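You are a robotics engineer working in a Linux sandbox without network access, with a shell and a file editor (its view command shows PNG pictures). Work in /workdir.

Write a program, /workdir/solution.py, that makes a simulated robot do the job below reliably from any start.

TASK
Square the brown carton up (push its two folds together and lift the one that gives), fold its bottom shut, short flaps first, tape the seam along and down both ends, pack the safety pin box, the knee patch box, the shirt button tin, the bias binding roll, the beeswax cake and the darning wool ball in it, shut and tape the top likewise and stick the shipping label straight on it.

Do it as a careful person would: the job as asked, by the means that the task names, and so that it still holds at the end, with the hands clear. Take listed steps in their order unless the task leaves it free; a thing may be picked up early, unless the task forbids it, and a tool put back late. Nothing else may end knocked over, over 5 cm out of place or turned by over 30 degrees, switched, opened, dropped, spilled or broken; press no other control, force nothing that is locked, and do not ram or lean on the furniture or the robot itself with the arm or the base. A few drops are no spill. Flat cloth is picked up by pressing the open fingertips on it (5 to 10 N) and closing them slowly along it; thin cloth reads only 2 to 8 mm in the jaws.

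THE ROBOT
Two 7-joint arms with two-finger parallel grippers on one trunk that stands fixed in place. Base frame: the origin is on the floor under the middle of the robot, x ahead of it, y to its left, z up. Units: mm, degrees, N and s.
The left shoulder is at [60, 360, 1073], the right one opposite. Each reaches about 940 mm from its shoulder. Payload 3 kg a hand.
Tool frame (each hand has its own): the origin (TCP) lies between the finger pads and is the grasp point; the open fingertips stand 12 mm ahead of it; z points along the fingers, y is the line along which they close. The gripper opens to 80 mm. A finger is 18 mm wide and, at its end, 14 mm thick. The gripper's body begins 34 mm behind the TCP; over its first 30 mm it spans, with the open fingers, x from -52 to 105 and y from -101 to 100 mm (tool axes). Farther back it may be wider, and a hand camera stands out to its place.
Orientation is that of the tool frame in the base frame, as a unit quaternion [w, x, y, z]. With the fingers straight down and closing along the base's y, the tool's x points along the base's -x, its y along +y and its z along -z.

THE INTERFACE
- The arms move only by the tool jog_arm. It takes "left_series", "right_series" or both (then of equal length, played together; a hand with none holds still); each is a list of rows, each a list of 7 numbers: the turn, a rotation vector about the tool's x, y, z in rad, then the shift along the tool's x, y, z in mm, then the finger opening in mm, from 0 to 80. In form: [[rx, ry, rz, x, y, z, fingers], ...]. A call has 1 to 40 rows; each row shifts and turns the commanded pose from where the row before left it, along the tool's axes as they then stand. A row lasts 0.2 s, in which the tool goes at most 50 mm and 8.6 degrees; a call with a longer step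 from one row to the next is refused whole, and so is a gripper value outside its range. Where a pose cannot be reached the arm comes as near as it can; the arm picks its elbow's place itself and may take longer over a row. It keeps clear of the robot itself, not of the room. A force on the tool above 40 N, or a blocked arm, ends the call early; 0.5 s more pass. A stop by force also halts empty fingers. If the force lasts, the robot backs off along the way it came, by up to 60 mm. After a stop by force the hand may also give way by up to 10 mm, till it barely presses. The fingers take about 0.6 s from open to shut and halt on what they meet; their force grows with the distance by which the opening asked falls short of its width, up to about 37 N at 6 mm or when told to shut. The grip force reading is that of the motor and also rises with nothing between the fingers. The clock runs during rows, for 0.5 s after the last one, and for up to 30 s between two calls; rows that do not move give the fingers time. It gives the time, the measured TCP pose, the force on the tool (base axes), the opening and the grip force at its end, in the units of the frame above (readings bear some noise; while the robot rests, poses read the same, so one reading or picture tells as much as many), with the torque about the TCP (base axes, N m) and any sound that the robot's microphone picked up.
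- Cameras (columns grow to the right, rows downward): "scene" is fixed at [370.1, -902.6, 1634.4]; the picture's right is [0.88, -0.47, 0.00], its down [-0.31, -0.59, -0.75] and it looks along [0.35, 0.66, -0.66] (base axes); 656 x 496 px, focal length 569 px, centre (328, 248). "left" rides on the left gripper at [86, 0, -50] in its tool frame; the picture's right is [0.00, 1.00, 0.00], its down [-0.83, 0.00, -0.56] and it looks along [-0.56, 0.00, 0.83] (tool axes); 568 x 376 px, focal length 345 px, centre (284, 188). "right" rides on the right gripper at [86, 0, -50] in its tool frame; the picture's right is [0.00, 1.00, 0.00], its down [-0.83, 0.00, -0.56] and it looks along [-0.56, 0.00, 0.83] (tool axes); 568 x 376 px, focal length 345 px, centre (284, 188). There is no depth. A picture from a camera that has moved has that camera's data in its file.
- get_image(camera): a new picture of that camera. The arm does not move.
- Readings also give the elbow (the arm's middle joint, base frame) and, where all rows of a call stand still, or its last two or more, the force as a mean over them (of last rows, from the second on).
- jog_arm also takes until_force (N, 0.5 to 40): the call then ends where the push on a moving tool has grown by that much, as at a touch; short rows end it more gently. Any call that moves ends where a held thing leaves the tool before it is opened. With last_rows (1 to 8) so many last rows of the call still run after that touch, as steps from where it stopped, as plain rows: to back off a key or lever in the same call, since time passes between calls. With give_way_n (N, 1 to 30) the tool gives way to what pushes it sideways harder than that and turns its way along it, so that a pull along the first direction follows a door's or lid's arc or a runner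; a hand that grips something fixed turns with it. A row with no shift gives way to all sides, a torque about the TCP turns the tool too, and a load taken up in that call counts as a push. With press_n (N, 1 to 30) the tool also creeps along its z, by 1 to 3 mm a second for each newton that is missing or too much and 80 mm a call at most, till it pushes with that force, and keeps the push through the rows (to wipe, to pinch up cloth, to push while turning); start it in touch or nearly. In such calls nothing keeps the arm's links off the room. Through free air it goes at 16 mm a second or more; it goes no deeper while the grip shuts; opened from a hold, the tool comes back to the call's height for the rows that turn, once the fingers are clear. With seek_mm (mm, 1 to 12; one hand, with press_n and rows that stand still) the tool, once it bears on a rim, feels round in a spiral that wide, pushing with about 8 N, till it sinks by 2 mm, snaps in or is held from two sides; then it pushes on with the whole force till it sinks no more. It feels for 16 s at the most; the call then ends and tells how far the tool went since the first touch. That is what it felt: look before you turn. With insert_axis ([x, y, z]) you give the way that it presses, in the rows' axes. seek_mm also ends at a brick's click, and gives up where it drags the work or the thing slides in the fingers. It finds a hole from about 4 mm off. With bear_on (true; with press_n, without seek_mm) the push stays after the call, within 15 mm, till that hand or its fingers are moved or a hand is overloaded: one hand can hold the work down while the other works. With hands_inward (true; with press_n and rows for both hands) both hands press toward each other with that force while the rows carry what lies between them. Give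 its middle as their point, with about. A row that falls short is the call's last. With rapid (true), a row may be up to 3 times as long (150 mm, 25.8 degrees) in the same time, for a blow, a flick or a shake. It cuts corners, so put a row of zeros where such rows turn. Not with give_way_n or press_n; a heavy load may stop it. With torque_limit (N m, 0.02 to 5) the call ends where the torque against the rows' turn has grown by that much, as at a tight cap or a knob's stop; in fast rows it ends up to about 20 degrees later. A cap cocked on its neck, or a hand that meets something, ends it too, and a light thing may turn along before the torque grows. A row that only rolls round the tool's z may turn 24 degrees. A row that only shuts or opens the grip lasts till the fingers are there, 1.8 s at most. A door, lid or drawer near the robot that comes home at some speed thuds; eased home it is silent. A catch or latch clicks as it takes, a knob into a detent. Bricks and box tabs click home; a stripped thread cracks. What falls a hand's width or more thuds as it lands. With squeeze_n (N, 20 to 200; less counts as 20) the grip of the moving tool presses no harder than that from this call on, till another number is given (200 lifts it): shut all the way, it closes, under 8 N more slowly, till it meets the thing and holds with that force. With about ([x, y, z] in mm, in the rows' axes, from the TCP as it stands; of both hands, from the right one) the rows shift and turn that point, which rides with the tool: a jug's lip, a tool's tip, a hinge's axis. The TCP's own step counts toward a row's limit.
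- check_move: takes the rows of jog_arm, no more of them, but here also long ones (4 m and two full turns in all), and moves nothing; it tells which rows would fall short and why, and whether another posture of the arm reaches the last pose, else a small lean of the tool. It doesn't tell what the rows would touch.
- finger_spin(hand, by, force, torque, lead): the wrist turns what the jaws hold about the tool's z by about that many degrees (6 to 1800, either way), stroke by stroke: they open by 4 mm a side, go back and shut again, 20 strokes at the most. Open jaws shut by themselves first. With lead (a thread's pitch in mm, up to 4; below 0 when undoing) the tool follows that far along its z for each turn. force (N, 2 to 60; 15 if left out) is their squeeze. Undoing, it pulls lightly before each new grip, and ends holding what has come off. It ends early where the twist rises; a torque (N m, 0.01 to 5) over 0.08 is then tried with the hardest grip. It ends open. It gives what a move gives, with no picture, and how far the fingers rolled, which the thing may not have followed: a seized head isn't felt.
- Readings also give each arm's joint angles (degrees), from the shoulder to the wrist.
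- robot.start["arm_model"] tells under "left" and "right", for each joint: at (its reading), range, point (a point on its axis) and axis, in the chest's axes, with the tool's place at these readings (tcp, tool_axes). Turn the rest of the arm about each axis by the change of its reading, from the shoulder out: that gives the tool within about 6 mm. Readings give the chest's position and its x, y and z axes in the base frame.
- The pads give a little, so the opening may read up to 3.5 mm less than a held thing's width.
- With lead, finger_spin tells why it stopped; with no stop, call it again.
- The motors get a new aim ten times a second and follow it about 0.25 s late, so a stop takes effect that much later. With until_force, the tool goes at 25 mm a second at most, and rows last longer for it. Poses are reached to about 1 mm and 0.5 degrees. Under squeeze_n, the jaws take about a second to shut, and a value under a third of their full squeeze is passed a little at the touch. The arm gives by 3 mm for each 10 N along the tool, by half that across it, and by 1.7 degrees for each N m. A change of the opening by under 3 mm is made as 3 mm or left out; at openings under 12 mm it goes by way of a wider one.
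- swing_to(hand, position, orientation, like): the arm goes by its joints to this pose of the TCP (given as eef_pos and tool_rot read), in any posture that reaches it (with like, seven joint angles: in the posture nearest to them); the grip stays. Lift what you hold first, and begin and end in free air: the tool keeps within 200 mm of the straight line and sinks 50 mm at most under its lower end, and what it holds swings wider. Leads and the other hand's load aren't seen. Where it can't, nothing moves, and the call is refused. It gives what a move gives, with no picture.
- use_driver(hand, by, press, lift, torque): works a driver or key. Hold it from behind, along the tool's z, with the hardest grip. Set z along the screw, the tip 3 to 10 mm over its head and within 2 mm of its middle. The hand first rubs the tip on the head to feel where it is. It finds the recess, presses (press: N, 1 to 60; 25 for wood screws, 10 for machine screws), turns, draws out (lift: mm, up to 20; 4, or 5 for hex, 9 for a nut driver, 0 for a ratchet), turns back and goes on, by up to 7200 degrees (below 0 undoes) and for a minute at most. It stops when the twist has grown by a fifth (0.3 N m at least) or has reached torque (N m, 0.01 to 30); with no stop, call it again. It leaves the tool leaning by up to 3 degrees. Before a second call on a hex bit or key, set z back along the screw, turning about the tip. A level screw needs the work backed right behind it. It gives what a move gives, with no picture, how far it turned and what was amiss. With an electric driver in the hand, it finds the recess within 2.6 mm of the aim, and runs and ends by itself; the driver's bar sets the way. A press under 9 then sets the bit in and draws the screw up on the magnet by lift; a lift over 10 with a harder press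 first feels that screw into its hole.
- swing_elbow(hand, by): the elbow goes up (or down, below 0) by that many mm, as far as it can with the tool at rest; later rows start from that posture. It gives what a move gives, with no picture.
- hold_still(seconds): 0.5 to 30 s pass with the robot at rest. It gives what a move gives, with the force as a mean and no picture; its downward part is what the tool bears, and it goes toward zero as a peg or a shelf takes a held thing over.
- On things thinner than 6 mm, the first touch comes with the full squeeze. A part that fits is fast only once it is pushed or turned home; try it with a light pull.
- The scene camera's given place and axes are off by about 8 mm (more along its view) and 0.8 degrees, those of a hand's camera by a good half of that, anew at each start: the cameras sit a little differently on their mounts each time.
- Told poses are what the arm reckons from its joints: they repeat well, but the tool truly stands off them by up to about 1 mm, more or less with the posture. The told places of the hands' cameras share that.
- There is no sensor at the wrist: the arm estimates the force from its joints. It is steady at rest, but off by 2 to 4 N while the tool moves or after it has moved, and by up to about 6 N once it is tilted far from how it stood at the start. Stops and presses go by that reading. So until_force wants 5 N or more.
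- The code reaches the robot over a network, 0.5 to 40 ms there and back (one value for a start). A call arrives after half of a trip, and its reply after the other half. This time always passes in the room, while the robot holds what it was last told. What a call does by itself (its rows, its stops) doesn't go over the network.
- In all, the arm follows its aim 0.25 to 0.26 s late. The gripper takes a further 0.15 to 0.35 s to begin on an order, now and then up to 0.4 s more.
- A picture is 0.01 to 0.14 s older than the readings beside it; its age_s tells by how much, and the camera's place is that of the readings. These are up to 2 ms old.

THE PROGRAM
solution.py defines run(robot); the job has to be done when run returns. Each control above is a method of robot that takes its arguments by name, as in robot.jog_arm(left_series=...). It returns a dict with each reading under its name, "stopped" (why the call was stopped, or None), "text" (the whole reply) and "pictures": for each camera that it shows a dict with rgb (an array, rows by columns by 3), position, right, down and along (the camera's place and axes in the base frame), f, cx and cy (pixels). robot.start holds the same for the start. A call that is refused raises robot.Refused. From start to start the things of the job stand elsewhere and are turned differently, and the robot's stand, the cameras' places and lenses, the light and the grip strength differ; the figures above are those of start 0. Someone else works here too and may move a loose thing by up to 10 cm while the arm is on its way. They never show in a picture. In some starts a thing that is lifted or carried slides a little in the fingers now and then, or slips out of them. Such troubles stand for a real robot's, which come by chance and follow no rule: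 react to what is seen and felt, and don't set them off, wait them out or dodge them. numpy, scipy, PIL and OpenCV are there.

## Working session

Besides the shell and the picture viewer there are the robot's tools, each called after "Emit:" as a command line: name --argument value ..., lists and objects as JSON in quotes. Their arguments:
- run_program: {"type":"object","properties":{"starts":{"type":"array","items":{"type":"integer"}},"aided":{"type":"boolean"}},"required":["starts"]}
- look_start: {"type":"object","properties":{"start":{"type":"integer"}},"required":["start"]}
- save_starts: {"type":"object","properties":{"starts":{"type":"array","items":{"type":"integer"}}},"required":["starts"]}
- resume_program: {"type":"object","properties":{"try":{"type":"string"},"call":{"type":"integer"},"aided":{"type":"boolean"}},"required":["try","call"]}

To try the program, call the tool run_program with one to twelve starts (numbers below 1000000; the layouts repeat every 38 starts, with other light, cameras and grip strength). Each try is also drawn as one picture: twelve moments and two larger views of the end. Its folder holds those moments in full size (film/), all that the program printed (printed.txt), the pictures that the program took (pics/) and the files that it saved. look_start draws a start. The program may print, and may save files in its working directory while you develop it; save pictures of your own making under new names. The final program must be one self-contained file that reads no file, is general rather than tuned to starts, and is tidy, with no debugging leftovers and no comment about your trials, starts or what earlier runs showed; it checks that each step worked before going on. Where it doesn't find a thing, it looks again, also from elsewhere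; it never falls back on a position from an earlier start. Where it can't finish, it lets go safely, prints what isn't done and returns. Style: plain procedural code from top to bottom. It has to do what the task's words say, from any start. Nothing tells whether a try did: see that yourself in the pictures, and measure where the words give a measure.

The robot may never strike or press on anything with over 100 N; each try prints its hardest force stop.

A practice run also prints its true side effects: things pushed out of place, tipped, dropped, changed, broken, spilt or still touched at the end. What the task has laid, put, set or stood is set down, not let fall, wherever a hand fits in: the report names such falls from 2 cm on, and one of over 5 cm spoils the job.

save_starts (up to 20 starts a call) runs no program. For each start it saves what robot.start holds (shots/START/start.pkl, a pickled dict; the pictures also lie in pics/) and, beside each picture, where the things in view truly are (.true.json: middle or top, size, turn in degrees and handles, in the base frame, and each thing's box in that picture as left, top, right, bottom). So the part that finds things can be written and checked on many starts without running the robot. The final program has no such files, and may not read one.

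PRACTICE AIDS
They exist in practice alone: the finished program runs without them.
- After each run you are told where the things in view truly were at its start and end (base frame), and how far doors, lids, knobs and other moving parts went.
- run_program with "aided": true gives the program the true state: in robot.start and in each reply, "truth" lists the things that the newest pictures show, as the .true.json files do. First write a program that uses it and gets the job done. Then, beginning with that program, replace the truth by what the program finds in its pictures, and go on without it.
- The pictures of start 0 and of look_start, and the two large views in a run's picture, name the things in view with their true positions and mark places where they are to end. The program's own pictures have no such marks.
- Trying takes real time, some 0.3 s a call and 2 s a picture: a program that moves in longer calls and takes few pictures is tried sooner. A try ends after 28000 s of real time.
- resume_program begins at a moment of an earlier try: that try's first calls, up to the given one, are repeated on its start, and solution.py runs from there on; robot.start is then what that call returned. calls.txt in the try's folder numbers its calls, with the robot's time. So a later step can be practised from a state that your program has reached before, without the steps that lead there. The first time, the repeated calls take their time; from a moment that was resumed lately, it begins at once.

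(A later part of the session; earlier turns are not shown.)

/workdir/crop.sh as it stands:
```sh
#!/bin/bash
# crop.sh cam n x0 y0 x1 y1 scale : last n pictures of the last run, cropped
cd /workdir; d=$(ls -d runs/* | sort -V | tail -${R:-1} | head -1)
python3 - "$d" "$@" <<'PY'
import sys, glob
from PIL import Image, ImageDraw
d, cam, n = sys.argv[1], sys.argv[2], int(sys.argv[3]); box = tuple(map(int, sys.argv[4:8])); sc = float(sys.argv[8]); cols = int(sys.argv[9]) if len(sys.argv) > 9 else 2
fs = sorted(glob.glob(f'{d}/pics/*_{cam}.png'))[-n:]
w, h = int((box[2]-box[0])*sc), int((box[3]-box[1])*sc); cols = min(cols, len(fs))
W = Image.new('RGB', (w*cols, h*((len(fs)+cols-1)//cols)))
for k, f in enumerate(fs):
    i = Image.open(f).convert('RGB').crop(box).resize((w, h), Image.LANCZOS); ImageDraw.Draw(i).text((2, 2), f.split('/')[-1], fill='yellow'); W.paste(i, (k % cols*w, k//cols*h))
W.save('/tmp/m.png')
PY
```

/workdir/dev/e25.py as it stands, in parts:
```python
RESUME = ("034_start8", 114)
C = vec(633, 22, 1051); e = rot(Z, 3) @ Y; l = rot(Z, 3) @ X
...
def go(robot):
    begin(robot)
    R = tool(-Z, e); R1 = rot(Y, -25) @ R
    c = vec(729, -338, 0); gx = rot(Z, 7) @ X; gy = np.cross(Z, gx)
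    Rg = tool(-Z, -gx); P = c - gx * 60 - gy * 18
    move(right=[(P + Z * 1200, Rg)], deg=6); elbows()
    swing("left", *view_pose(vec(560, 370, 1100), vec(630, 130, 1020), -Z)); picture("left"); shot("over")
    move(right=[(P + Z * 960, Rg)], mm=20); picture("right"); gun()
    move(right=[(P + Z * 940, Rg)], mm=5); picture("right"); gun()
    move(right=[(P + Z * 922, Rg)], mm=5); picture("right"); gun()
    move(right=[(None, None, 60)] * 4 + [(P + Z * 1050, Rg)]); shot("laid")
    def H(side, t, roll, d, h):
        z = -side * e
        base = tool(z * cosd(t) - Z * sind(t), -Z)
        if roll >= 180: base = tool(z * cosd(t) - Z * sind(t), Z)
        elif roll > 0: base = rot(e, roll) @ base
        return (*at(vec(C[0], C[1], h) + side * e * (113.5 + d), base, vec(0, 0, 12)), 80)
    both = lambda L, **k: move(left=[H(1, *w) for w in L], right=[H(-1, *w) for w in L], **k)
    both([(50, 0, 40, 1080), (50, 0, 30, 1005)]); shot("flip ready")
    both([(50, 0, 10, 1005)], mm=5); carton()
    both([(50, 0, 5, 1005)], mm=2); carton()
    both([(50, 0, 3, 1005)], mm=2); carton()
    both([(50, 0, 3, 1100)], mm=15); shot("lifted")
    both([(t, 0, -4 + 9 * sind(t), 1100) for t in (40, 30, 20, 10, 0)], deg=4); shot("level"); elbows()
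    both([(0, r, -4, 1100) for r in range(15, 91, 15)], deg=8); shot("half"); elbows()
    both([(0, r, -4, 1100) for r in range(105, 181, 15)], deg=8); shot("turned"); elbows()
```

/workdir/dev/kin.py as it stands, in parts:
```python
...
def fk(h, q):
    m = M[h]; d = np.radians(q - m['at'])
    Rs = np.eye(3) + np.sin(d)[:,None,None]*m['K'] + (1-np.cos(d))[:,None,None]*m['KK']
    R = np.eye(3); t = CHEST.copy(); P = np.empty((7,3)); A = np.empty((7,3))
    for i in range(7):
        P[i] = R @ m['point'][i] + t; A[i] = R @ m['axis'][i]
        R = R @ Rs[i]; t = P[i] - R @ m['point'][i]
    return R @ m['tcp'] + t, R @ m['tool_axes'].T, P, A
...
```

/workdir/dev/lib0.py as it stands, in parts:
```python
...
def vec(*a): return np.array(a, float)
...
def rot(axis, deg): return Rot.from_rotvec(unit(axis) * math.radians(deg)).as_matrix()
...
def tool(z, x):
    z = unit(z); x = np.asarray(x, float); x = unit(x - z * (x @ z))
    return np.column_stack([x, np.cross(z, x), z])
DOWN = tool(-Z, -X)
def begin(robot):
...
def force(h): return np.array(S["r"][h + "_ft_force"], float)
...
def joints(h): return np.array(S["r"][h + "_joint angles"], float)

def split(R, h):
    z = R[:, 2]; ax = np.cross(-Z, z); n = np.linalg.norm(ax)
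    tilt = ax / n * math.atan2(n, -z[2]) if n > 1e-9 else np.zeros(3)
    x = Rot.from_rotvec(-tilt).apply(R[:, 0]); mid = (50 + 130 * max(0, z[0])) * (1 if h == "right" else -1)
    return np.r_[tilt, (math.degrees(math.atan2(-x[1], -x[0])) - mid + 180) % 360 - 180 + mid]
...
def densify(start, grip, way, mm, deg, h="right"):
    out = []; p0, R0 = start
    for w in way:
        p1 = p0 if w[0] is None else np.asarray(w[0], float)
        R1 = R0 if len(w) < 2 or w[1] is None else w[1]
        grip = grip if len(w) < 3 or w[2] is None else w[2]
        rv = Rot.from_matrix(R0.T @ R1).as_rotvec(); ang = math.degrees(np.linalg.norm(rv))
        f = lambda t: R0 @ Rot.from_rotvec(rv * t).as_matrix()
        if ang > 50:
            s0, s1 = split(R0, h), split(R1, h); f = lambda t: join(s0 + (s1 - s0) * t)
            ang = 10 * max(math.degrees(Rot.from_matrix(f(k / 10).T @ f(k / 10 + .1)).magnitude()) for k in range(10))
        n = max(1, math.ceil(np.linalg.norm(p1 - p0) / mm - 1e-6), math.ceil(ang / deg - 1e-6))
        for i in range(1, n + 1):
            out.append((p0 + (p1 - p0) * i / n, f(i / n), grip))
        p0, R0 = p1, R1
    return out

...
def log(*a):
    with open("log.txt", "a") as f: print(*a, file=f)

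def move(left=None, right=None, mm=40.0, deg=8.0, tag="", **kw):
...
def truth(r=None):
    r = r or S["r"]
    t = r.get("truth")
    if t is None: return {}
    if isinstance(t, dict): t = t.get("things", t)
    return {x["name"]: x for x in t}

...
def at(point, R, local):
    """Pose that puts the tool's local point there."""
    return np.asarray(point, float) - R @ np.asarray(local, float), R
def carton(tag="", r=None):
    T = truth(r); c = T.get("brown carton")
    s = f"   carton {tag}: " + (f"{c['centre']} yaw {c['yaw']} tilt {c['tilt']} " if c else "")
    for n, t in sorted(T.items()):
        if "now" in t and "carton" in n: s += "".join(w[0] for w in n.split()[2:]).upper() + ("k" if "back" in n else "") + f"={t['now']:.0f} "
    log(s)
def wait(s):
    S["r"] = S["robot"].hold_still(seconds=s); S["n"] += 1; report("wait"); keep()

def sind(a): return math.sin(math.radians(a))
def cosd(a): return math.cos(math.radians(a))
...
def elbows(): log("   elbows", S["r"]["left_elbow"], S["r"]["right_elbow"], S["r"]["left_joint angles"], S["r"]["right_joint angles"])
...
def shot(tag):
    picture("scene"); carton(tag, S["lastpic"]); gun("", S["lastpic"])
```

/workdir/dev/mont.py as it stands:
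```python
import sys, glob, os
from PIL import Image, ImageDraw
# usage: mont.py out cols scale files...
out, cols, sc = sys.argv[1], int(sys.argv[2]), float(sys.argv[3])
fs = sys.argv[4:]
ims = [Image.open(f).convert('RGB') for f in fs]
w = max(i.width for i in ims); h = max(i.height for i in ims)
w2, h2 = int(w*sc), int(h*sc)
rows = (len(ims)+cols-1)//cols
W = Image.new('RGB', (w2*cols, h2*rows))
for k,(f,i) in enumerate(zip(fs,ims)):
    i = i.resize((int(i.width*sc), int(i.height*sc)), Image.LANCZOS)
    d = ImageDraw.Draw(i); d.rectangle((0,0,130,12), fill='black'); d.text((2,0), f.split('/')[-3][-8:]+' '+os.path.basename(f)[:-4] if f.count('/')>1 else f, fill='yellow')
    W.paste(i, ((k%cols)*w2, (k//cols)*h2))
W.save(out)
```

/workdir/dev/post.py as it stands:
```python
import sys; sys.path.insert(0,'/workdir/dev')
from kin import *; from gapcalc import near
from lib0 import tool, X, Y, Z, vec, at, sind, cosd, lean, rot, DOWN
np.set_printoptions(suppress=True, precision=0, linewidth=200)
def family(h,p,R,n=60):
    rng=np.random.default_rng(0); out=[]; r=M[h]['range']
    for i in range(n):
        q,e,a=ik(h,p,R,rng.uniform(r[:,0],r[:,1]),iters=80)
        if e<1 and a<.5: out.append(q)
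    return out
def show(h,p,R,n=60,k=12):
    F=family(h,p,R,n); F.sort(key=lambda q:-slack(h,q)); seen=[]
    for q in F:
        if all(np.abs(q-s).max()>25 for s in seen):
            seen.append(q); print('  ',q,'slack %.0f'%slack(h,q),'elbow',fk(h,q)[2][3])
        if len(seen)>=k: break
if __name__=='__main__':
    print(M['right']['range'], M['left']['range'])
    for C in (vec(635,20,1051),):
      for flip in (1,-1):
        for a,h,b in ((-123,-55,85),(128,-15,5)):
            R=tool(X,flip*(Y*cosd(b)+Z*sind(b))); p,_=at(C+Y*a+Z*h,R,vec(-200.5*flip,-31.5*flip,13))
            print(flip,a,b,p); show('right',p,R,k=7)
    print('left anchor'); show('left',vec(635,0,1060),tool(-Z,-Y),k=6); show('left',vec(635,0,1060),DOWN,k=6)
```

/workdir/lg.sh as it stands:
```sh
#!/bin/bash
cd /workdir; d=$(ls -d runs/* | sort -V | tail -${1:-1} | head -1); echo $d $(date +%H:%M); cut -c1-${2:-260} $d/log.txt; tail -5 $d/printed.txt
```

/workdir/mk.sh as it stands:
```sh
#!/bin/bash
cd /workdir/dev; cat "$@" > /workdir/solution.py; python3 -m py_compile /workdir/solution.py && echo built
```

Emit:
resume_program --try "034_start8" --call 114 --aided true

```text
start 8: the program ran to its end; ended at 233 s after 14 calls; force stops 0; side effects: none; picture: runs/035_start8/film.png
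truly, at the start (base frame, mm): brown carton middle [655.0, 56.0, 882.0], turned -54.0 degrees; safety pin box middle [681.0, 374.0, 896.0], turned -27.0 degrees; brown carton inside top [623.0, 33.0, 958.0], turned -54.0 degrees; knee patch box middle [760.0, 327.0, 898.0], turned -35.0 degrees; shirt button tin middle [839.0, 280.0, 897.0], turned -27.0 degrees; bias binding roll middle [728.0, 453.0, 899.0], turned -35.0 degrees; beeswax cake middle [807.0, 406.0, 896.0], turned -27.0 degrees; darning wool ball middle [886.0, 359.0, 901.0], turned -35.0 degrees; shipping label middle [669.0, -505.0, 955.0], turned -89.0 degrees; brown carton back bottom flap middle [675.0, -115.0, 891.0], turned to 0.0 degrees (shut 90.0, open 0.0); brown carton front bottom flap middle [587.0, 7.0, 882.0], turned to 0.0 degrees (shut 90.0, open 0.0); brown carton left bottom flap middle [570.0, 37.0, 888.0], turned to 0.0 degrees (shut 90.0, open 0.0); brown carton back wall middle [743.0, -65.0, 891.0], turned to 178.0 degrees (shut 90.0, open 0.0); brown carton left wall middle [635.0, 84.0, 888.0], turned to 2.0 degrees (shut 90.0, open 0.0); teal tape gun middle [729.0, -338.0, 909.0], turned 7.0 degrees; brown carton back top flap middle [811.0, -16.0, 891.0], turned to 0.0 degrees (shut 90.0, open 0.0)
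truly, at the end (base frame, mm): brown carton middle [556.0, 19.0, 1001.0], turned -87.0 degrees; safety pin box middle [681.0, 374.0, 896.0], turned -27.0 degrees; brown carton inside top [633.0, 22.0, 1041.0], turned -87.0 degrees; knee patch box middle [760.0, 327.0, 898.0], turned -35.0 degrees; shirt button tin middle [839.0, 280.0, 897.0], turned -27.0 degrees; bias binding roll middle [728.0, 453.0, 899.0], turned -35.0 degrees; beeswax cake middle [807.0, 406.0, 896.0], turned -27.0 degrees; darning wool ball middle [886.0, 359.0, 901.0], turned -35.0 degrees; shipping label middle [669.0, -505.0, 955.0], turned -89.0 degrees; brown carton right wall middle [638.0, -90.0, 1001.0], turned to 89.3 degrees (shut 90.0, open 0.0); brown carton right bottom flap middle [637.0, -52.0, 1043.0], turned to 89.7 degrees (shut 90.0, open 0.0); brown carton left wall middle [628.0, 133.0, 1001.0], turned to 89.3 degrees (shut 90.0, open 0.0); brown carton left bottom flap middle [629.0, 95.0, 1043.0], turned to 89.7 degrees (shut 90.0, open 0.0); brown carton right top flap middle [638.0, -90.0, 922.0], turned to 0.6 degrees (shut 90.0, open 0.0); brown carton left top flap middle [628.0, 134.0, 922.0], turned to -1.3 degrees (shut 90.0, open 0.0); brown carton back bottom flap middle [672.0, 22.0, 1047.0], turned to 89.6 degrees (shut 90.0, open 0.0)
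truly, parts that move: brown carton back bottom flap turns from 90 (shut) to 0 (open) degrees: 0 at the start, 0 to 89.6 on the way, 89.6 at the end; brown carton front bottom flap turns from 90 (shut) to 0 (open) degrees: 0 at the start, 0 to 90 on the way, 90 at the end; brown carton left bottom flap turns from 90 (shut) to 0 (open) degrees: 0 at the start, 0 to 89.7 on the way, 89.7 at the end; brown carton back wall turns from 90 (shut) to 0 (open) degrees: 178 at the start, 90.7 to 178 on the way, 90.7 at the end; brown carton left wall turns from 90 (shut) to 0 (open) degrees: 2 at the start, 2 to 89.3 on the way, 89.3 at the end; brown carton back top flap turns from 90 (shut) to 0 (open) degrees: 0 at the start, 0 to 2 on the way, 2 at the end; brown carton right bottom flap turns from 90 (shut) to 0 (open) degrees: 89.7 at the start, 89.7 to 89.7 on the way, 89.7 at the end; brown carton right wall turns from 90 (shut) to 0 (open) degrees: 89.3 at the start, 89.3 to 89.3 on the way, 89.3 at the end
```

```bash
cd /workdir; ./lg.sh 1 300 | sed 's/[A-Z]*TF[k]*=-*[01] //g'; d=$(ls -d runs/* | sort -V | tail -1); python3 dev/mont.py /tmp/m.png 3 0.9 $(ls $d/pics/*_left.png | tail -1) $(ls $d/pics/*_right.png | tail -3 | sed -n '1p;3p') $(ls $d/pics/*_scene.png | tail -6)
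```

```text
runs/035_start8 23:04
[115]  t=218 |l 601,562,1300.3 e=1.9/0.1 F=0.4,0.8,0.2 g=39.8 |r 673,-364,1198.6 e=2.1/0.5 F=-0.1,1.4,-4.6 g=22.0
   elbows [90.2, 358.9, 1398.0] [204.7, -276.8, 1354.1] [-38.2, -10.3, 13.5, 103.8, 13.9, 63.8, -115.1] [57.8, 23.1, -71.8, 86.3, 21.5, 86.7, -21.2]
[116] swing t=222 |l 580,300,1031.7 e=0.3/0.3 F=1.4,3.7,-0.6 g=39.8 |r 673,-364,1198.4 e=2.3/0.6 F=1.0,0.0,-4.6 g=22.0
   carton over: [556.0, 19.0, 1001.0] yaw -87.0 tilt 90 BBFk=90 FBF=90 LBF=90 LW=89 
   gun  [('teal tape gun', {'centre': [732.0, -339.0, 1180.0], 'yaw': 7.0, 'tilt': 6})]
[119]  t=225 |l 580,300,1031.4 e=0.5/0.3 F=1.8,3.4,-0.8 g=39.8 |r 672,-364,958.3 e=2.3/0.5 F=-0.4,-0.8,-4.3 g=22.0
   gun  [('teal tape gun', {'centre': [731.0, -340.0, 939.0], 'yaw': 7.0, 'tilt': 7})]
[121]  t=227 |l 580,300,1031.4 e=0.4/0.1 F=1.9,3.3,-0.4 g=39.8 |r 673,-365,939.9 e=2.4/0.9 F=-1.3,0.4,-1.9 g=22.0
   gun  [('teal tape gun', {'centre': [732.0, -340.0, 922.0], 'yaw': 7.0, 'tilt': 5})]
[123]  t=228 |l 580,300,1031.4 e=0.4/0.1 F=2.1,3.5,-0.8 g=39.8 |r 672,-365,921.8 e=1.9/0.6 F=-1.1,-0.4,-1.0 g=22.0
   gun  [('teal tape gun', {'centre': [732.0, -340.0, 909.0], 'yaw': 7.0, 'tilt': 0})]
[125]  t=231 |l 580,300,1031.3 e=0.5/0.3 F=1.3,3.6,-1.5 g=39.8 |r 673,-364,1049.2 e=1.8/0.5 F=-0.1,-0.4,-2.1 g=60.0
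   carton laid: [556.0, 19.0, 1001.0] yaw -87.0 tilt 90 LBF=90 LW=89 RW=89 
   gun  [('teal tape gun', {'centre': [732.0, -340.0, 909.0], 'yaw': 7.0, 'tilt': 0})]
[127]  t=233 |l 599,250,1056.9 e=92.0/106.2 F=1.5,3.5,-0.6 g=79.8 |r 645,-159,1084.7 e=76.6/7.8 F=0.9,0.1,-0.1 g=80.0 <left hand out of reach, approached as far as the arm can: row 11 (row 11: joint 7 at its end (1 is at the shoulder); short by 5.0 mm and 6.0 degrees)>
   carton abort: [556.0, 19.0, 1001.0] yaw -87.0 tilt 90 BBFk=90 BWk=91 FBF=90 LBF=90 LW=89 RW=89 
```

View /tmp/m.png

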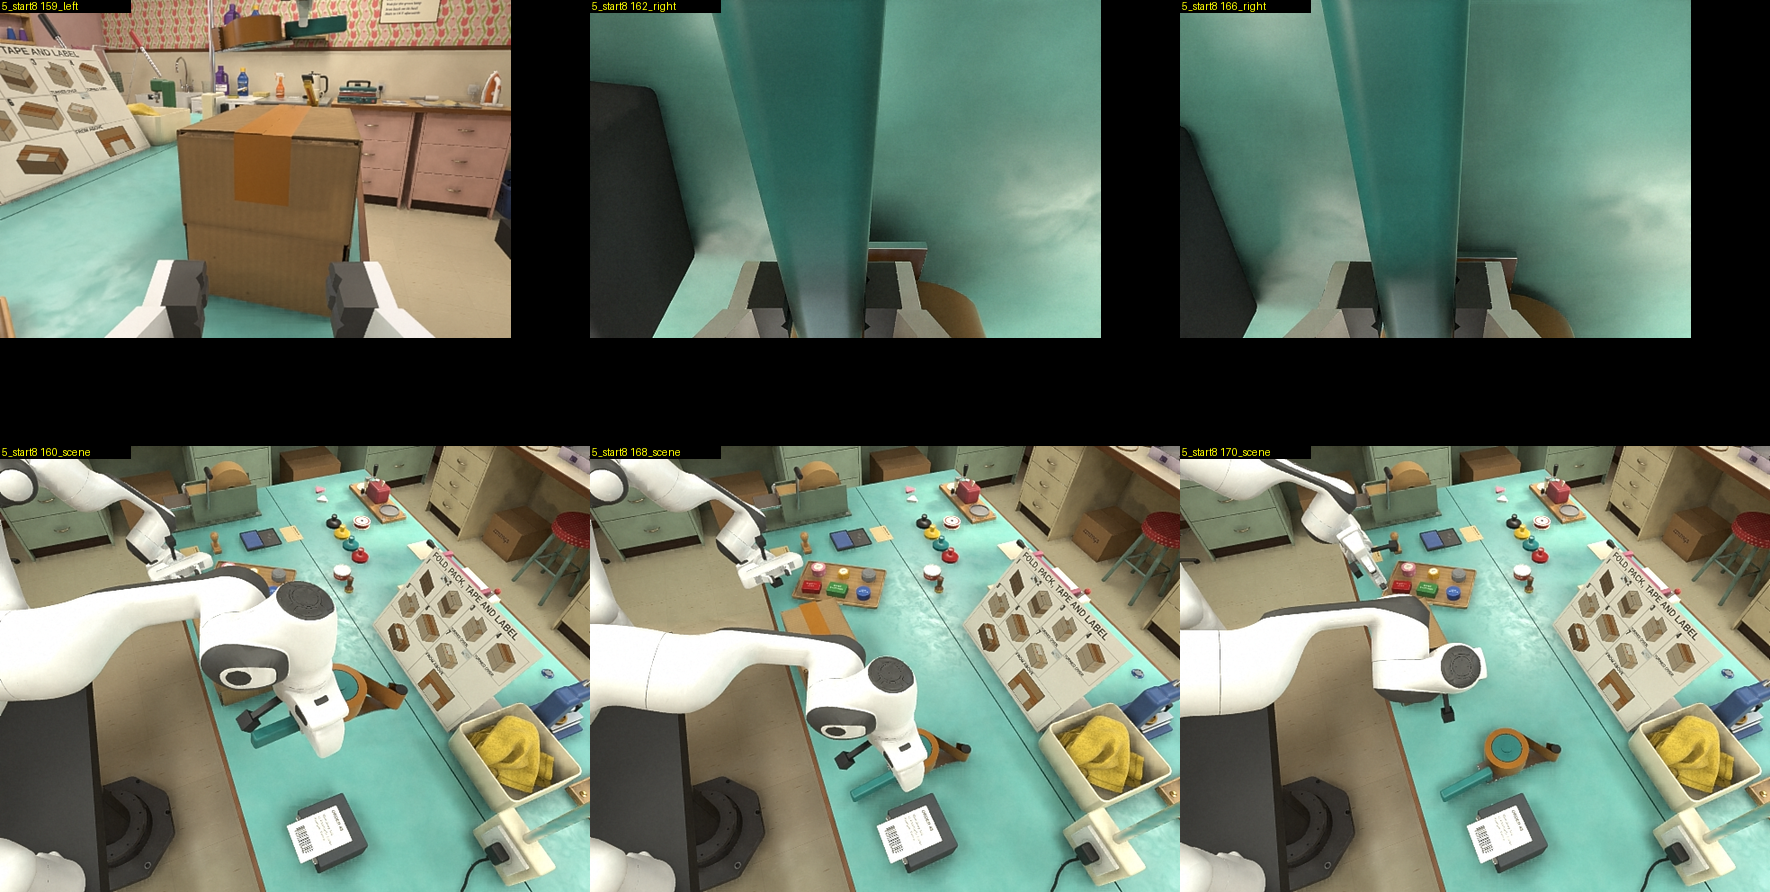

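```bash
cd /workdir; cat > /tmp/t.py <<'E'
import sys; sys.path.insert(0,'/workdir/dev')
from post import *
for C in (vec(633,20,0), vec(670,-110,0), vec(600,-110,0)):
  for h,side in (('left',1),('right',-1)):
    print(C,h)
    for t,roll,z in ((50,0,1005),(0,0,1100),(0,90,1100),(0,180,1100),(45,180,935)):
        d=-side*Y; R=tool(d*cosd(t)-Z*sind(t), -Z if roll==0 else Z)
        if roll==90: R=tool(d,-X)
        p,_=at(C+Z*z+side*Y*113,R,vec(0,0,12))
        F=family(h,p,R,14); F=[q for q in F if q[1]>-30 and abs(q[0])<100]; F.sort(key=lambda q:-fk(h,q)[2][3][2])
        print('   ',t,roll,F[:2])
E
python3 /tmp/t.py | sed 's/array//g'
```

```text
[633.  20.   0.] left
    50 0 [([  46.,   15.,  -36.,  115.,   59.,   60., -113.]), ([  48.,   16.,  -39.,  115.,   60.,   61., -114.])]
    0 0 [([  40.,   21.,  -44.,  116.,  100.,  101., -131.])]
    0 90 [([ 34.,  20., -37., 116.,  98.,  99., -41.]), ([ 53.,  28., -60., 116., 106., 108., -40.])]
    0 180 [([-57.,  34.,  67., 117.,  70.,  65.,  51.]), ([ 69.,  69., -88., 121., 148., 138.,  71.])]
    45 180 [([-44.,  36.,  61., 120.,  25.,  34.,  80.]), ([ 74.,  53., -77., 115.,  97.,  92.,  52.])]
[633.  20.   0.] right
    50 0 [([  48.,   17.,  -34.,  113.,   60.,   58., -111.]), ([  49.,   17.,  -36.,  113.,   61.,   59., -111.])]
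    0 0 [([  43.,   21.,  -42.,  116.,  102.,   97., -131.])]
    0 90 [([ 29.,  18., -26., 115.,  98.,  92., -41.]), ([ 56.,  27., -57., 116., 108., 104., -39.])]
    0 180 [([-37.,  23.,  47., 115.,  83.,  73.,  48.]), ([ 73.,  67., -87., 120., 148., 133.,  71.])]
    45 180 [([-43.,  42.,  65., 120.,  13.,  30.,  90.]), ([ 76.,  52., -75., 114.,  97.,  87.,  55.])]
[ 670. -110.    0.] left
    50 0 [([  48.,   27.,  -29.,   99.,   63.,   58., -103.]), ([  50.,   28.,  -32.,   98.,   64.,   59., -104.])]
    0 0 [([  43.,   28.,  -34.,  104.,  109.,   90., -127.]), ([  63.,   40.,  -61.,  106.,  123.,  103., -121.])]
    0 90 [([ 54.,  33., -48., 105., 116.,  96., -35.]), ([-46.,  96.,  94., 109., -15.,  27.,  13.])]
    0 180 [([ 72.,  58., -77., 108., 142., 115.,  68.])]
    45 180 [([ 72.,  54., -67., 100.,  99.,  81.,  64.]), ([-33.,  58.,  66., 105., -15.,  30., 114.])]
[ 670. -110.    0.] right
    50 0 [([  38.,   21.,  -40.,  108.,   58.,   70., -119.]), ([  46.,   25.,  -51.,  107.,   63.,   74., -121.])]
    0 0 [([  24.,   28.,  -38.,  106.,   96.,  109., -129.]), ([  28.,   29.,  -43.,  106.,   98.,  111., -129.])]
    0 90 [([ 36.,  34., -54., 107., 104., 117., -38.]), ([ 49.,  52., -75., 108., 123., 133., -32.])]
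    0 180 [([-59.,  38.,  61., 108.,  61.,  73.,  57.]), ([ 52.,  63., -82., 110., 137., 140.,  66.])]
    45 180 [([-52.,  42.,  61., 114.,  14.,  43.,  81.]), ([ 61.,  59., -78., 108.,  97., 101.,  48.])]
[ 600. -110.    0.] left
    50 0 [([  50.,   16.,  -25.,  114.,   61.,   50., -104.]), ([  54.,   16.,  -29.,  114.,   62.,   51., -104.])]
    0 0 [([  50.,   17.,  -37.,  119.,  107.,   86., -132.]), ([  72.,   27.,  -62.,  120.,  116.,   96., -129.])]
    0 90 [([ 64.,  22., -53., 119., 111.,  91., -40.]), ([ 64.,  22., -53., 119., 112.,  92., -40.])]
    0 180 [([ 84.,  49., -81., 122., 134., 113.,  61.])]
    45 180 [([ 83.,  44., -69., 114.,  96.,  74.,  60.]), ([-39.,  52.,  70., 121., -12.,  21., 114.])]
[ 600. -110.    0.] right
    50 0 [([  42.,    8.,  -40.,  123.,   53.,   62., -119.]), ([  58.,   10.,  -57.,  123.,   56.,   65., -120.])]
    0 0 [([  37.,   18.,  -51.,  121.,   92.,  109., -134.])]
    0 90 [([ 36.,  18., -50., 121.,  92., 108., -44.]), ([ 61.,  67., -90., 125., 139., 149., -25.])]
    0 180 [([-71.,  28.,  69., 122.,  67.,  77.,  51.]), ([ 61.,  66., -90., 125., 138., 149.,  64.])]
    45 180 [([-62.,  31.,  68., 128.,  26.,  40.,  72.]), ([ 72.,  55., -84., 123.,  93., 100.,  43.])]
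```

```bash
cd /workdir; python3 - <<'E'
s=open('dev/lib0.py').read()
s=s.replace('''            s0, s1 = split(R0, h), split(R1, h); f''','''            s0, s1 = split(R0, h), split(R1, h)
            if not out:
                k = (joints(h)[6] + 45) * (1 if h == "left" else -1)
                s0 = split(R0 @ rot(Z, k), h); s0[3] += k
            f''')
open('dev/lib0.py','w').write(s)
s=open('dev/e25.py').read()
a=s.index("    move(right=[(P + Z * 1200, Rg)]"); b=s.index("    def H(")
s=s[:a]+s[b:]
s=s.replace('("034_start8", 114)','("035_start8", 126)').replace("base = rot(e, roll) @ base","base = rot(e, roll) @ base")
s+='''    both([(t, 180, -4 + 9 * sind(t), 1100) for t in (10, 20, 30, 40, 45)], deg=4); shot("tilted"); elbows()
    both([(45, 180, 2.4, 960)], mm=20); carton()
    both([(45, 180, 2.4, 925)], mm=4); carton()
    both([(45, 180, 30, 930), (45, 180, 50, 1080)], mm=10); shot("flipped")
'''
open('dev/e25.py','w').write(s)
E
python3 -c "
import sys; sys.path.insert(0,'dev')
from lib0 import *
print(rot(Y,90)@-Z, split(DOWN@rot(Z,20),'left'))"; ./mk.sh lib0.py e25.py
```

```text
[-1.00000000e+00  0.00000000e+00 -2.22044605e-16] [  0.   0.   0. -20.]
built
```

Emit:
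resume_program --try "035_start8" --call 126 --aided true

```text
start 8: the program ran to its end; ended at 256 s after 17 calls; force stops 1, the hardest at 49 N; side effects: kit box left is still touched; picture: runs/036_start8/film.png
truly, at the start (base frame, mm): brown carton middle [655.0, 56.0, 882.0], turned -54.0 degrees; safety pin box middle [681.0, 374.0, 896.0], turned -27.0 degrees; brown carton inside top [623.0, 33.0, 958.0], turned -54.0 degrees; knee patch box middle [760.0, 327.0, 898.0], turned -35.0 degrees; shirt button tin middle [839.0, 280.0, 897.0], turned -27.0 degrees; bias binding roll middle [728.0, 453.0, 899.0], turned -35.0 degrees; beeswax cake middle [807.0, 406.0, 896.0], turned -27.0 degrees; darning wool ball middle [886.0, 359.0, 901.0], turned -35.0 degrees; shipping label middle [669.0, -505.0, 955.0], turned -89.0 degrees; brown carton back bottom flap middle [675.0, -115.0, 891.0], turned to 0.0 degrees (shut 90.0, open 0.0); brown carton front bottom flap middle [587.0, 7.0, 882.0], turned to 0.0 degrees (shut 90.0, open 0.0); brown carton left bottom flap middle [570.0, 37.0, 888.0], turned to 0.0 degrees (shut 90.0, open 0.0); brown carton back wall middle [743.0, -65.0, 891.0], turned to 178.0 degrees (shut 90.0, open 0.0); brown carton left wall middle [635.0, 84.0, 888.0], turned to 2.0 degrees (shut 90.0, open 0.0); teal tape gun middle [729.0, -338.0, 909.0], turned 7.0 degrees; brown carton back top flap middle [811.0, -16.0, 891.0], turned to 0.0 degrees (shut 90.0, open 0.0)
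truly, at the end (base frame, mm): safety pin box middle [681.0, 374.0, 896.0], turned -27.0 degrees; brown carton inside top [600.0, 23.0, 1041.0], turned -92.0 degrees; knee patch box middle [760.0, 327.0, 898.0], turned -35.0 degrees; shirt button tin middle [839.0, 280.0, 897.0], turned -27.0 degrees; beeswax cake middle [807.0, 406.0, 896.0], turned -27.0 degrees; darning wool ball middle [886.0, 359.0, 901.0], turned -35.0 degrees; shipping label middle [669.0, -505.0, 955.0], turned -89.0 degrees; brown carton right wall middle [596.0, -90.0, 1001.0], turned to 89.3 degrees (shut 90.0, open 0.0); brown carton right bottom flap middle [598.0, -52.0, 1043.0], turned to 89.7 degrees (shut 90.0, open 0.0); brown carton right top flap middle [596.0, -90.0, 922.0], turned to 0.6 degrees (shut 90.0, open 0.0); brown carton back bottom flap middle [639.0, 20.0, 1047.0], turned to 89.5 degrees (shut 90.0, open 0.0); brown carton back wall middle [677.0, 18.0, 1001.0], turned to 90.7 degrees (shut 90.0, open 0.0); brown carton front bottom flap middle [562.0, 24.0, 1047.0], turned to 90.0 degrees (shut 90.0, open 0.0); teal tape gun middle [732.0, -340.0, 909.0], turned 7.0 degrees; order tray middle [784.0, 367.0, 887.0], turned -31.0 degrees; label feeder middle [694.0, -505.0, 917.0], turned -89.0 degrees
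truly, parts that move: brown carton back bottom flap turns from 90 (shut) to 0 (open) degrees: 0 at the start, 0 to 89.6 on the way, 89.5 at the end; brown carton front bottom flap turns from 90 (shut) to 0 (open) degrees: 0 at the start, 0 to 90 on the way, 90 at the end; brown carton left bottom flap turns from 90 (shut) to 0 (open) degrees: 0 at the start, 0 to 0 on the way, 0 at the end; brown carton back wall turns from 90 (shut) to 0 (open) degrees: 178 at the start, 90.7 to 178 on the way, 90.7 at the end; brown carton left wall turns from 90 (shut) to 0 (open) degrees: 2 at the start, 2 to 2 on the way, 2 at the end; brown carton back top flap turns from 90 (shut) to 0 (open) degrees: 0 at the start, -0.3 to 0.8 on the way, 0.8 at the end; brown carton right bottom flap turns from 90 (shut) to 0 (open) degrees: 89.7 at the start, 89.7 to 89.7 on the way, 89.7 at the end; brown carton right wall turns from 90 (shut) to 0 (open) degrees: 89.3 at the start, 89.3 to 89.3 on the way, 89.3 at the end
```

```bash
cd /workdir; ./lg.sh 1 300 | grep -v "gun  "; ./crop.sh scene 6 0 50 480 450 1.2 3
```

```text
runs/036_start8 23:07
[127]  t=237 |l 625,173,1014.5 e=0.6/0.2 F=0.6,1.8,1.5 g=79.8 |r 641,-131,1012.9 e=2.1/0.3 F=1.1,1.5,-0.8 g=80.0
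   carton flip ready: BBFk=90 BWk=91 FBF=90 RBF=90 RW=89 
[129]  t=238 |l 626,154,1014.1 e=0.6/0.2 F=0.6,2.6,-0.8 g=79.8 |r 640,-110,1012.9 e=1.8/0.3 F=1.1,0.2,-0.7 g=80.0
   carton : BBFk=90 BWk=91 FBF=90 RBF=90 RW=89 
[130]  t=239 |l 626,150,1013.9 e=1.5/0.2 F=0.8,4.6,-0.7 g=79.8 |r 640,-107,1012.7 e=3.1/0.3 F=0.2,-2.6,-0.5 g=80.0
   carton : BBFk=90 BWk=91 FBF=90 RBF=90 RW=89 
[131]  t=240 |l 627,149,1014.0 e=3.4/0.2 F=0.7,8.1,-0.4 g=79.8 |r 642,-106,1012.9 e=5.0/0.3 F=0.5,-5.8,-0.6 g=80.0
   carton : BBFk=90 BWk=91 FBF=90 RBF=90 RW=89 
[132]  t=242 |l 626,146,1108.6 e=0.8/0.2 F=0.2,1.9,-0.7 g=79.8 |r 640,-103,1106.7 e=2.8/0.4 F=0.8,0.7,-1.1 g=80.0
   carton lifted: BBFk=90 BWk=91 FBF=90 FTF=0 RTF=1 RW=89 
[134]  t=245 |l 626,144,1099.5 e=0.7/0.1 F=2.4,3.6,0.0 g=79.8 |r 640,-100,1098.0 e=2.5/0.5 F=2.6,2.7,0.3 g=80.0
   carton level: [557.0, 18.0, 1001.0] yaw -86.0 tilt 90 BBFk=90 BWk=91 FBF=90 FTF=0 
   elbows [214.9, 373.9, 1359.9] [237.0, -293.1, 1339.0] [-13.5, 14.1, 16.1, 119.4, 90.8, 83.7, -133.3] [34.5, 22.4, -33.1, 111.5, 99.1, 97.3, -129.7]
[136]  t=248 |l 626,144,1099.9 e=0.7/0.4 F=0.8,3.7,-0.5 g=79.8 |r 641,-101,1099.2 e=2.4/0.4 F=2.7,0.6,2.3 g=79.5
   carton half: BBFk=90 BWk=91 FBF=90 RTF=1 
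   elbows [214.2, 373.0, 1360.0] [237.1, -295.1, 1339.0] [-13.3, 14.0, 15.9, 119.4, 90.8, 83.6, -42.7] [33.7, 22.1, -32.1, 111.4, 98.9, 96.9, -39.8]
[138]  t=251 |l 626,144,1099.9 e=0.7/0.3 F=1.2,3.6,-0.7 g=79.8 |r 640,-100,1097.8 e=2.5/0.4 F=2.5,1.7,0.4 g=80.0
   carton turned: BBFk=90 BWk=91 FBF=90 RTF=1 
   elbows [214.0, 373.0, 1360.9] [237.9, -300.1, 1340.1] [-13.1, 13.9, 15.8, 119.3, 90.6, 83.4, 47.2] [31.0, 21.7, -28.9, 111.5, 98.0, 96.1, 50.0]
[140]  t=255 |l 627,146,1108.1 e=0.5/0.2 F=1.0,2.5,0.3 g=79.8 |r 641,-103,1107.0 e=2.2/0.3 F=1.4,-0.4,0.4 g=80.0
   carton tilted: BBFk=90 BTFk=-0 BWk=91 FBF=90 RTF=1 RW=89 
   elbows [165.2, 347.1, 1381.9] [187.0, -297.1, 1366.9] [-5.0, 4.5, 15.7, 114.6, 50.5, 60.4, 77.5] [46.3, 12.5, -35.9, 106.2, 57.0, 69.0, 73.9]
[142]  t=256 |l 630,148,1050.6 e=82.2/1.7 F=1.1,3.5,0.2 g=79.8 |r 642,-105,1034.1 e=65.7/0.5 F=1.5,1.5,-1.5 g=80.0 <stopped in row 6 (left hand): the force on the tool passed its limit at 49 N (the readings are from after the stop)>
   carton abort: BBFk=90 BTFk=1 BWk=91 FBF=90 RTF=1 RW=89 
```

View /tmp/m.png

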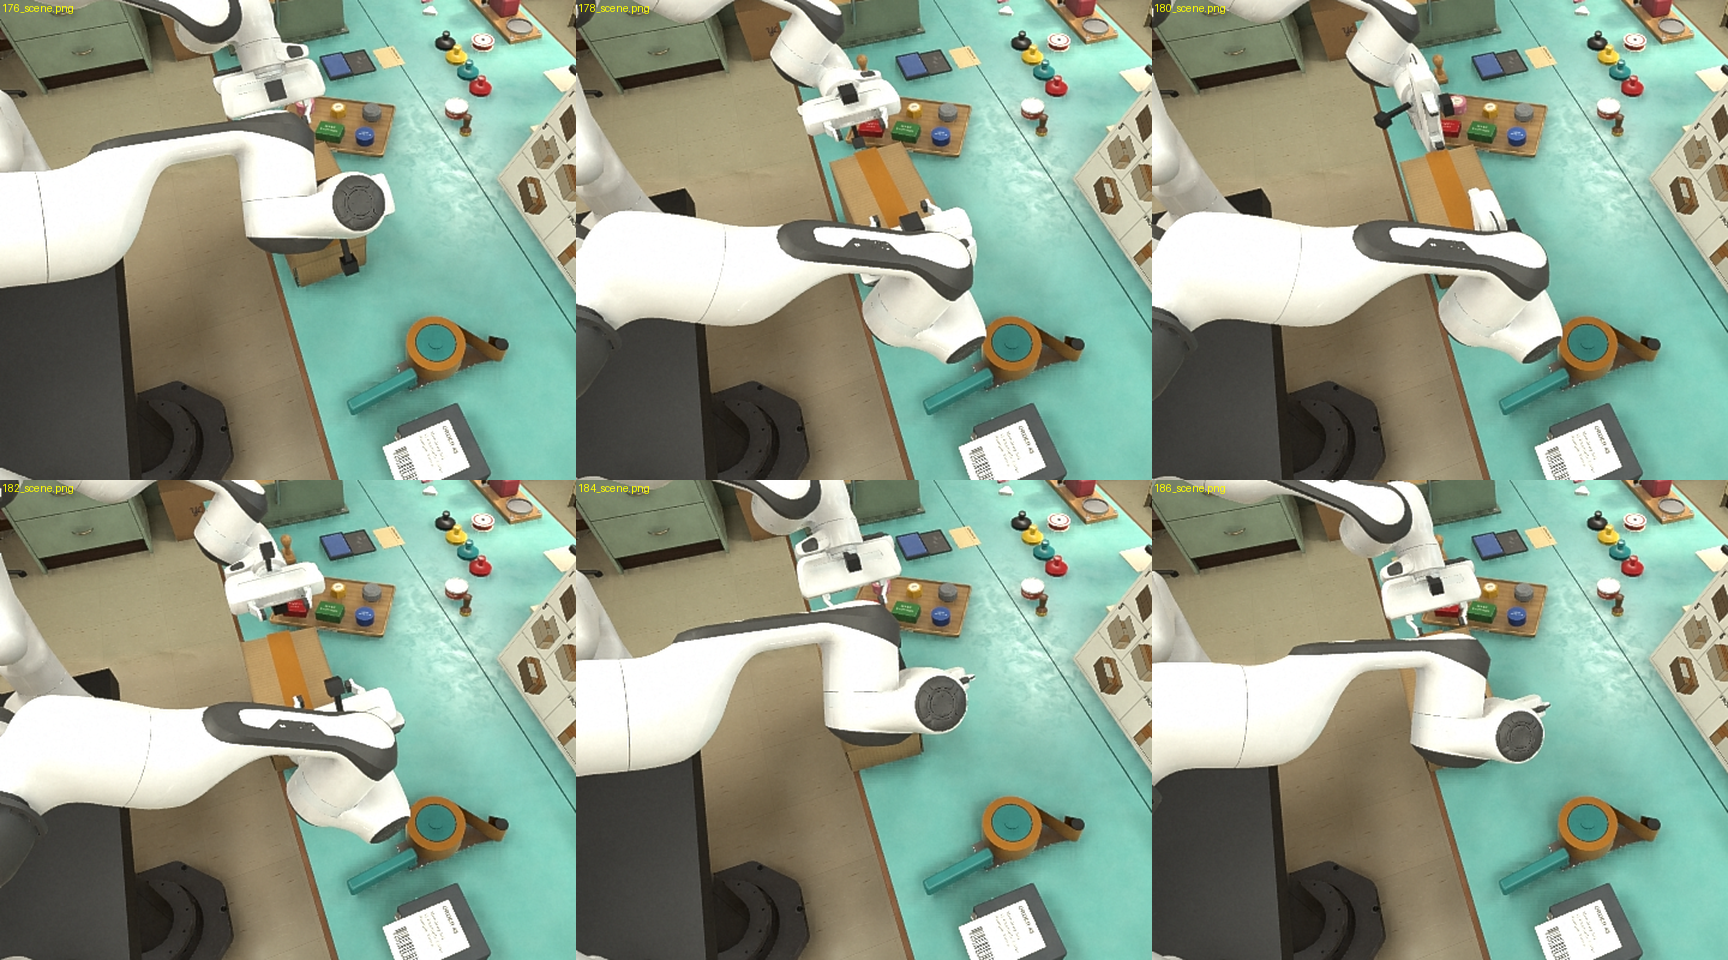

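```bash
cd /workdir; cat > dev/e26.py <<'E'
RESUME = ("036_start8", 131)
C = vec(633, 22, 1051); e = rot(Z, 3) @ Y; l = rot(Z, 3) @ X
def go(robot):
    begin(robot)
    def H(side, t, roll, d, h):
        z = -side * e
        base = tool(z * cosd(t) - Z * sind(t), -Z)
        if roll >= 180: base = tool(z * cosd(t) - Z * sind(t), Z)
        elif roll > 0: base = rot(e, roll) @ base
        return (*at(vec(C[0], C[1], h) + side * e * (113.5 + d), base, vec(0, 0, 12)), 80)
    def both(L, **k):
        move(left=[H(1, *w) for w in L], right=[H(-1, *w) for w in L], **k)
        T = truth(); log("      ", T.get("brown carton inside"))
        if k.get("tag") != "free" and force("left")[1] - force("right")[1] < 8: shot("lost"); raise SystemExit
    both([(50, 0, 0, 1005)], mm=2)
    both([(50, 0, 0, 1015)], mm=2)
    both([(50, 0, 0, 1040)], mm=5)
    both([(50, 0, 0, 1100)], mm=10); shot("lifted")
    both([(t, 0, -7 + 9 * sind(t), 1100) for t in (40, 30)], deg=4)
    both([(t, 0, -7 + 9 * sind(t), 1100) for t in (20, 10, 0)], deg=4); shot("level")
    both([(0, r, -7, 1100) for r in range(15, 91, 15)], deg=8); shot("half")
    both([(0, r, -7, 1100) for r in range(105, 181, 15)], deg=8); shot("turned")
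    both([(t, 180, -7 + 9 * sind(t), 1100) for t in (10, 20, 30, 40, 45)], deg=4); shot("tilted")
    both([(45, 180, -.6, 960)], mm=15); carton()
    both([(45, 180, -.6, 930)], mm=4); carton()
    both([(45, 180, 30, 935), (45, 180, 50, 1080)], mm=10, tag="free"); shot("flipped")
E
./mk.sh lib0.py e26.py
```

```text
built
```

Emit:
resume_program --try "036_start8" --call 131 --aided true

```text
start 8: the program ran to its end; ended at 245 s after 5 calls; force stops 0; side effects: none; picture: runs/037_start8/film.png
truly, at the start (base frame, mm): brown carton middle [655.0, 56.0, 882.0], turned -54.0 degrees; safety pin box middle [681.0, 374.0, 896.0], turned -27.0 degrees; brown carton inside top [623.0, 33.0, 958.0], turned -54.0 degrees; knee patch box middle [760.0, 327.0, 898.0], turned -35.0 degrees; shirt button tin middle [839.0, 280.0, 897.0], turned -27.0 degrees; bias binding roll middle [728.0, 453.0, 899.0], turned -35.0 degrees; beeswax cake middle [807.0, 406.0, 896.0], turned -27.0 degrees; darning wool ball middle [886.0, 359.0, 901.0], turned -35.0 degrees; shipping label middle [669.0, -505.0, 955.0], turned -89.0 degrees; brown carton back bottom flap middle [675.0, -115.0, 891.0], turned to 0.0 degrees (shut 90.0, open 0.0); brown carton front bottom flap middle [587.0, 7.0, 882.0], turned to 0.0 degrees (shut 90.0, open 0.0); brown carton left bottom flap middle [570.0, 37.0, 888.0], turned to 0.0 degrees (shut 90.0, open 0.0); brown carton back wall middle [743.0, -65.0, 891.0], turned to 178.0 degrees (shut 90.0, open 0.0); brown carton left wall middle [635.0, 84.0, 888.0], turned to 2.0 degrees (shut 90.0, open 0.0); teal tape gun middle [729.0, -338.0, 909.0], turned 7.0 degrees; brown carton back top flap middle [811.0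, -16.0, 891.0], turned to 0.0 degrees (shut 90.0, open 0.0)
truly, at the end (base frame, mm): brown carton middle [556.0, 18.0, 1001.0], turned -86.0 degrees; brown carton inside top [633.0, 23.0, 1041.0], turned -86.0 degrees; knee patch box middle [760.0, 327.0, 898.0], turned -35.0 degrees; shirt button tin middle [839.0, 280.0, 897.0], turned -27.0 degrees; bias binding roll middle [728.0, 453.0, 899.0], turned -35.0 degrees; beeswax cake middle [807.0, 406.0, 896.0], turned -27.0 degrees; darning wool ball middle [886.0, 359.0, 901.0], turned -35.0 degrees; shipping label middle [669.0, -505.0, 955.0], turned -89.0 degrees; brown carton right bottom flap middle [639.0, -51.0, 1043.0], turned to 89.7 degrees (shut 90.0, open 0.0); brown carton left bottom flap middle [628.0, 96.0, 1043.0], turned to 89.7 degrees (shut 90.0, open 0.0); brown carton right wall middle [641.0, -89.0, 1001.0], turned to 89.3 degrees (shut 90.0, open 0.0); brown carton left wall middle [626.0, 134.0, 1001.0], turned to 89.3 degrees (shut 90.0, open 0.0); brown carton back bottom flap middle [672.0, 24.0, 1047.0], turned to 89.5 degrees (shut 90.0, open 0.0); brown carton front bottom flap middle [595.0, 20.0, 1047.0], turned to 89.9 degrees (shut 90.0, open 0.0); brown carton back wall middle [710.0, 27.0, 1001.0], turned to 90.7 degrees (shut 90.0, open 0.0); brown carton right top flap middle [641.0, -89.0, 922.0], turned to 0.6 degrees (shut 90.0, open 0.0)
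truly, parts that move: brown carton back bottom flap turns from 90 (shut) to 0 (open) degrees: 0 at the start, 0 to 89.6 on the way, 89.5 at the end; brown carton front bottom flap turns from 90 (shut) to 0 (open) degrees: 0 at the start, 0 to 90 on the way, 89.9 at the end; brown carton left bottom flap turns from 90 (shut) to 0 (open) degrees: 0 at the start, 0 to 89.7 on the way, 89.7 at the end; brown carton back wall turns from 90 (shut) to 0 (open) degrees: 178 at the start, 90.7 to 178 on the way, 90.7 at the end; brown carton left wall turns from 90 (shut) to 0 (open) degrees: 2 at the start, 2 to 89.3 on the way, 89.3 at the end; brown carton back top flap turns from 90 (shut) to 0 (open) degrees: 0 at the start, 0 to 1.3 on the way, 1.3 at the end; brown carton left top flap turns from 90 (shut) to 0 (open) degrees: -1.3 at the start, -1.3 to -1.3 on the way, -1.3 at the end; brown carton right wall turns from 90 (shut) to 0 (open) degrees: 89.3 at the start, 89.3 to 89.3 on the way, 89.3 at the end
```

```bash
cd /workdir; ./lg.sh 1 300 | grep -v "gun  "; ./crop.sh scene 6 0 50 480 450 1.0 3
```

```text
runs/037_start8 23:09
[132]  t=241 |l 628,149,1014.3 e=6.1/0.2 F=0.1,13.2,0.0 g=79.8 |r 642,-106,1012.6 e=8.0/0.4 F=0.6,-11.2,-1.1 g=80.0
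       {'name': 'brown carton inside', 'top': [633.0, 22.0, 1041.0], 'size': [208.0, 138.0], 'yaw': -86.0}
[133]  t=242 |l 627,149,1023.7 e=6.4/0.2 F=-1.0,13.5,-0.8 g=79.5 |r 641,-106,1022.1 e=7.8/0.4 F=1.5,-11.4,-0.7 g=80.0
       {'name': 'brown carton inside', 'top': [633.0, 22.0, 1041.0], 'size': [208.0, 138.0], 'yaw': -86.0}
[134]  t=244 |l 627,148,1049.5 e=4.7/0.2 F=0.8,10.4,0.9 g=79.8 |r 642,-104,1047.9 e=5.9/0.4 F=2.2,-7.3,0.9 g=80.0
       {'name': 'brown carton inside', 'top': [633.0, 24.0, 1041.0], 'size': [208.0, 138.0], 'yaw': -86.0}
[135]  t=245 |l 626,144,1108.5 e=1.1/0.2 F=2.4,2.4,-0.2 g=79.8 |r 641,-100,1107.0 e=2.7/0.3 F=1.2,1.6,-0.6 g=80.0
       {'name': 'brown carton inside', 'top': [633.0, 23.0, 1041.0], 'size': [208.0, 138.0], 'yaw': -86.0}
   carton lost: [556.0, 18.0, 1001.0] yaw -86.0 tilt 90 BBFk=90 BTFk=1 BWk=91 FBF=90 LBF=90 LTF=-1 LW=89 RTF=1 RW=89 
```

View /tmp/m.png

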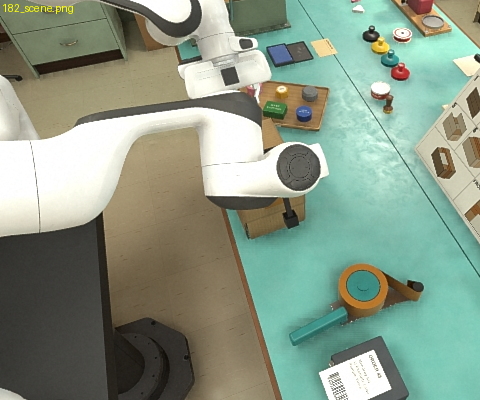

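```bash
cd /workdir; cat > dev/e26.py <<'E'
RESUME = ("036_start8", 128)
C = vec(633, 22, 1051); e = rot(Z, 3) @ Y; l = rot(Z, 3) @ X
def go(robot):
    begin(robot)
    def H(side, t, roll, d, h, g=80):
        z = -side * e
        base = tool(z * cosd(t) - Z * sind(t), -Z)
        if roll >= 180: base = tool(z * cosd(t) - Z * sind(t), Z)
        elif roll > 0: base = rot(e, roll) @ base
        return (*at(vec(C[0], C[1], h) + side * e * (113.5 + d), base, vec(0, 0, 12)), g)
    def both(L, **k):
        move(left=[H(1, *w) for w in L], right=[H(-1, *w) for w in L], **k)
        T = truth(); log("      ", T.get("brown carton inside"))
    for t, g in ((0, 80), (10, 80), (25, 80), (25, 20)):
        log("tilt", t, g)
        d = -7 + 9 * sind(t); z = 1022
        both([(t, 0, 20, z, g)], mm=10); both([(t, 0, d, z, g)], mm=3)
        both([(t, 0, d, z + 12, g)], mm=3); wait(2); log("      ", truth().get("brown carton inside"))
        both([(t, 0, d, z, g)], mm=3); both([(t, 0, 20, z, g)], mm=5)
E
./mk.sh lib0.py e26.py
```

```text
built
```

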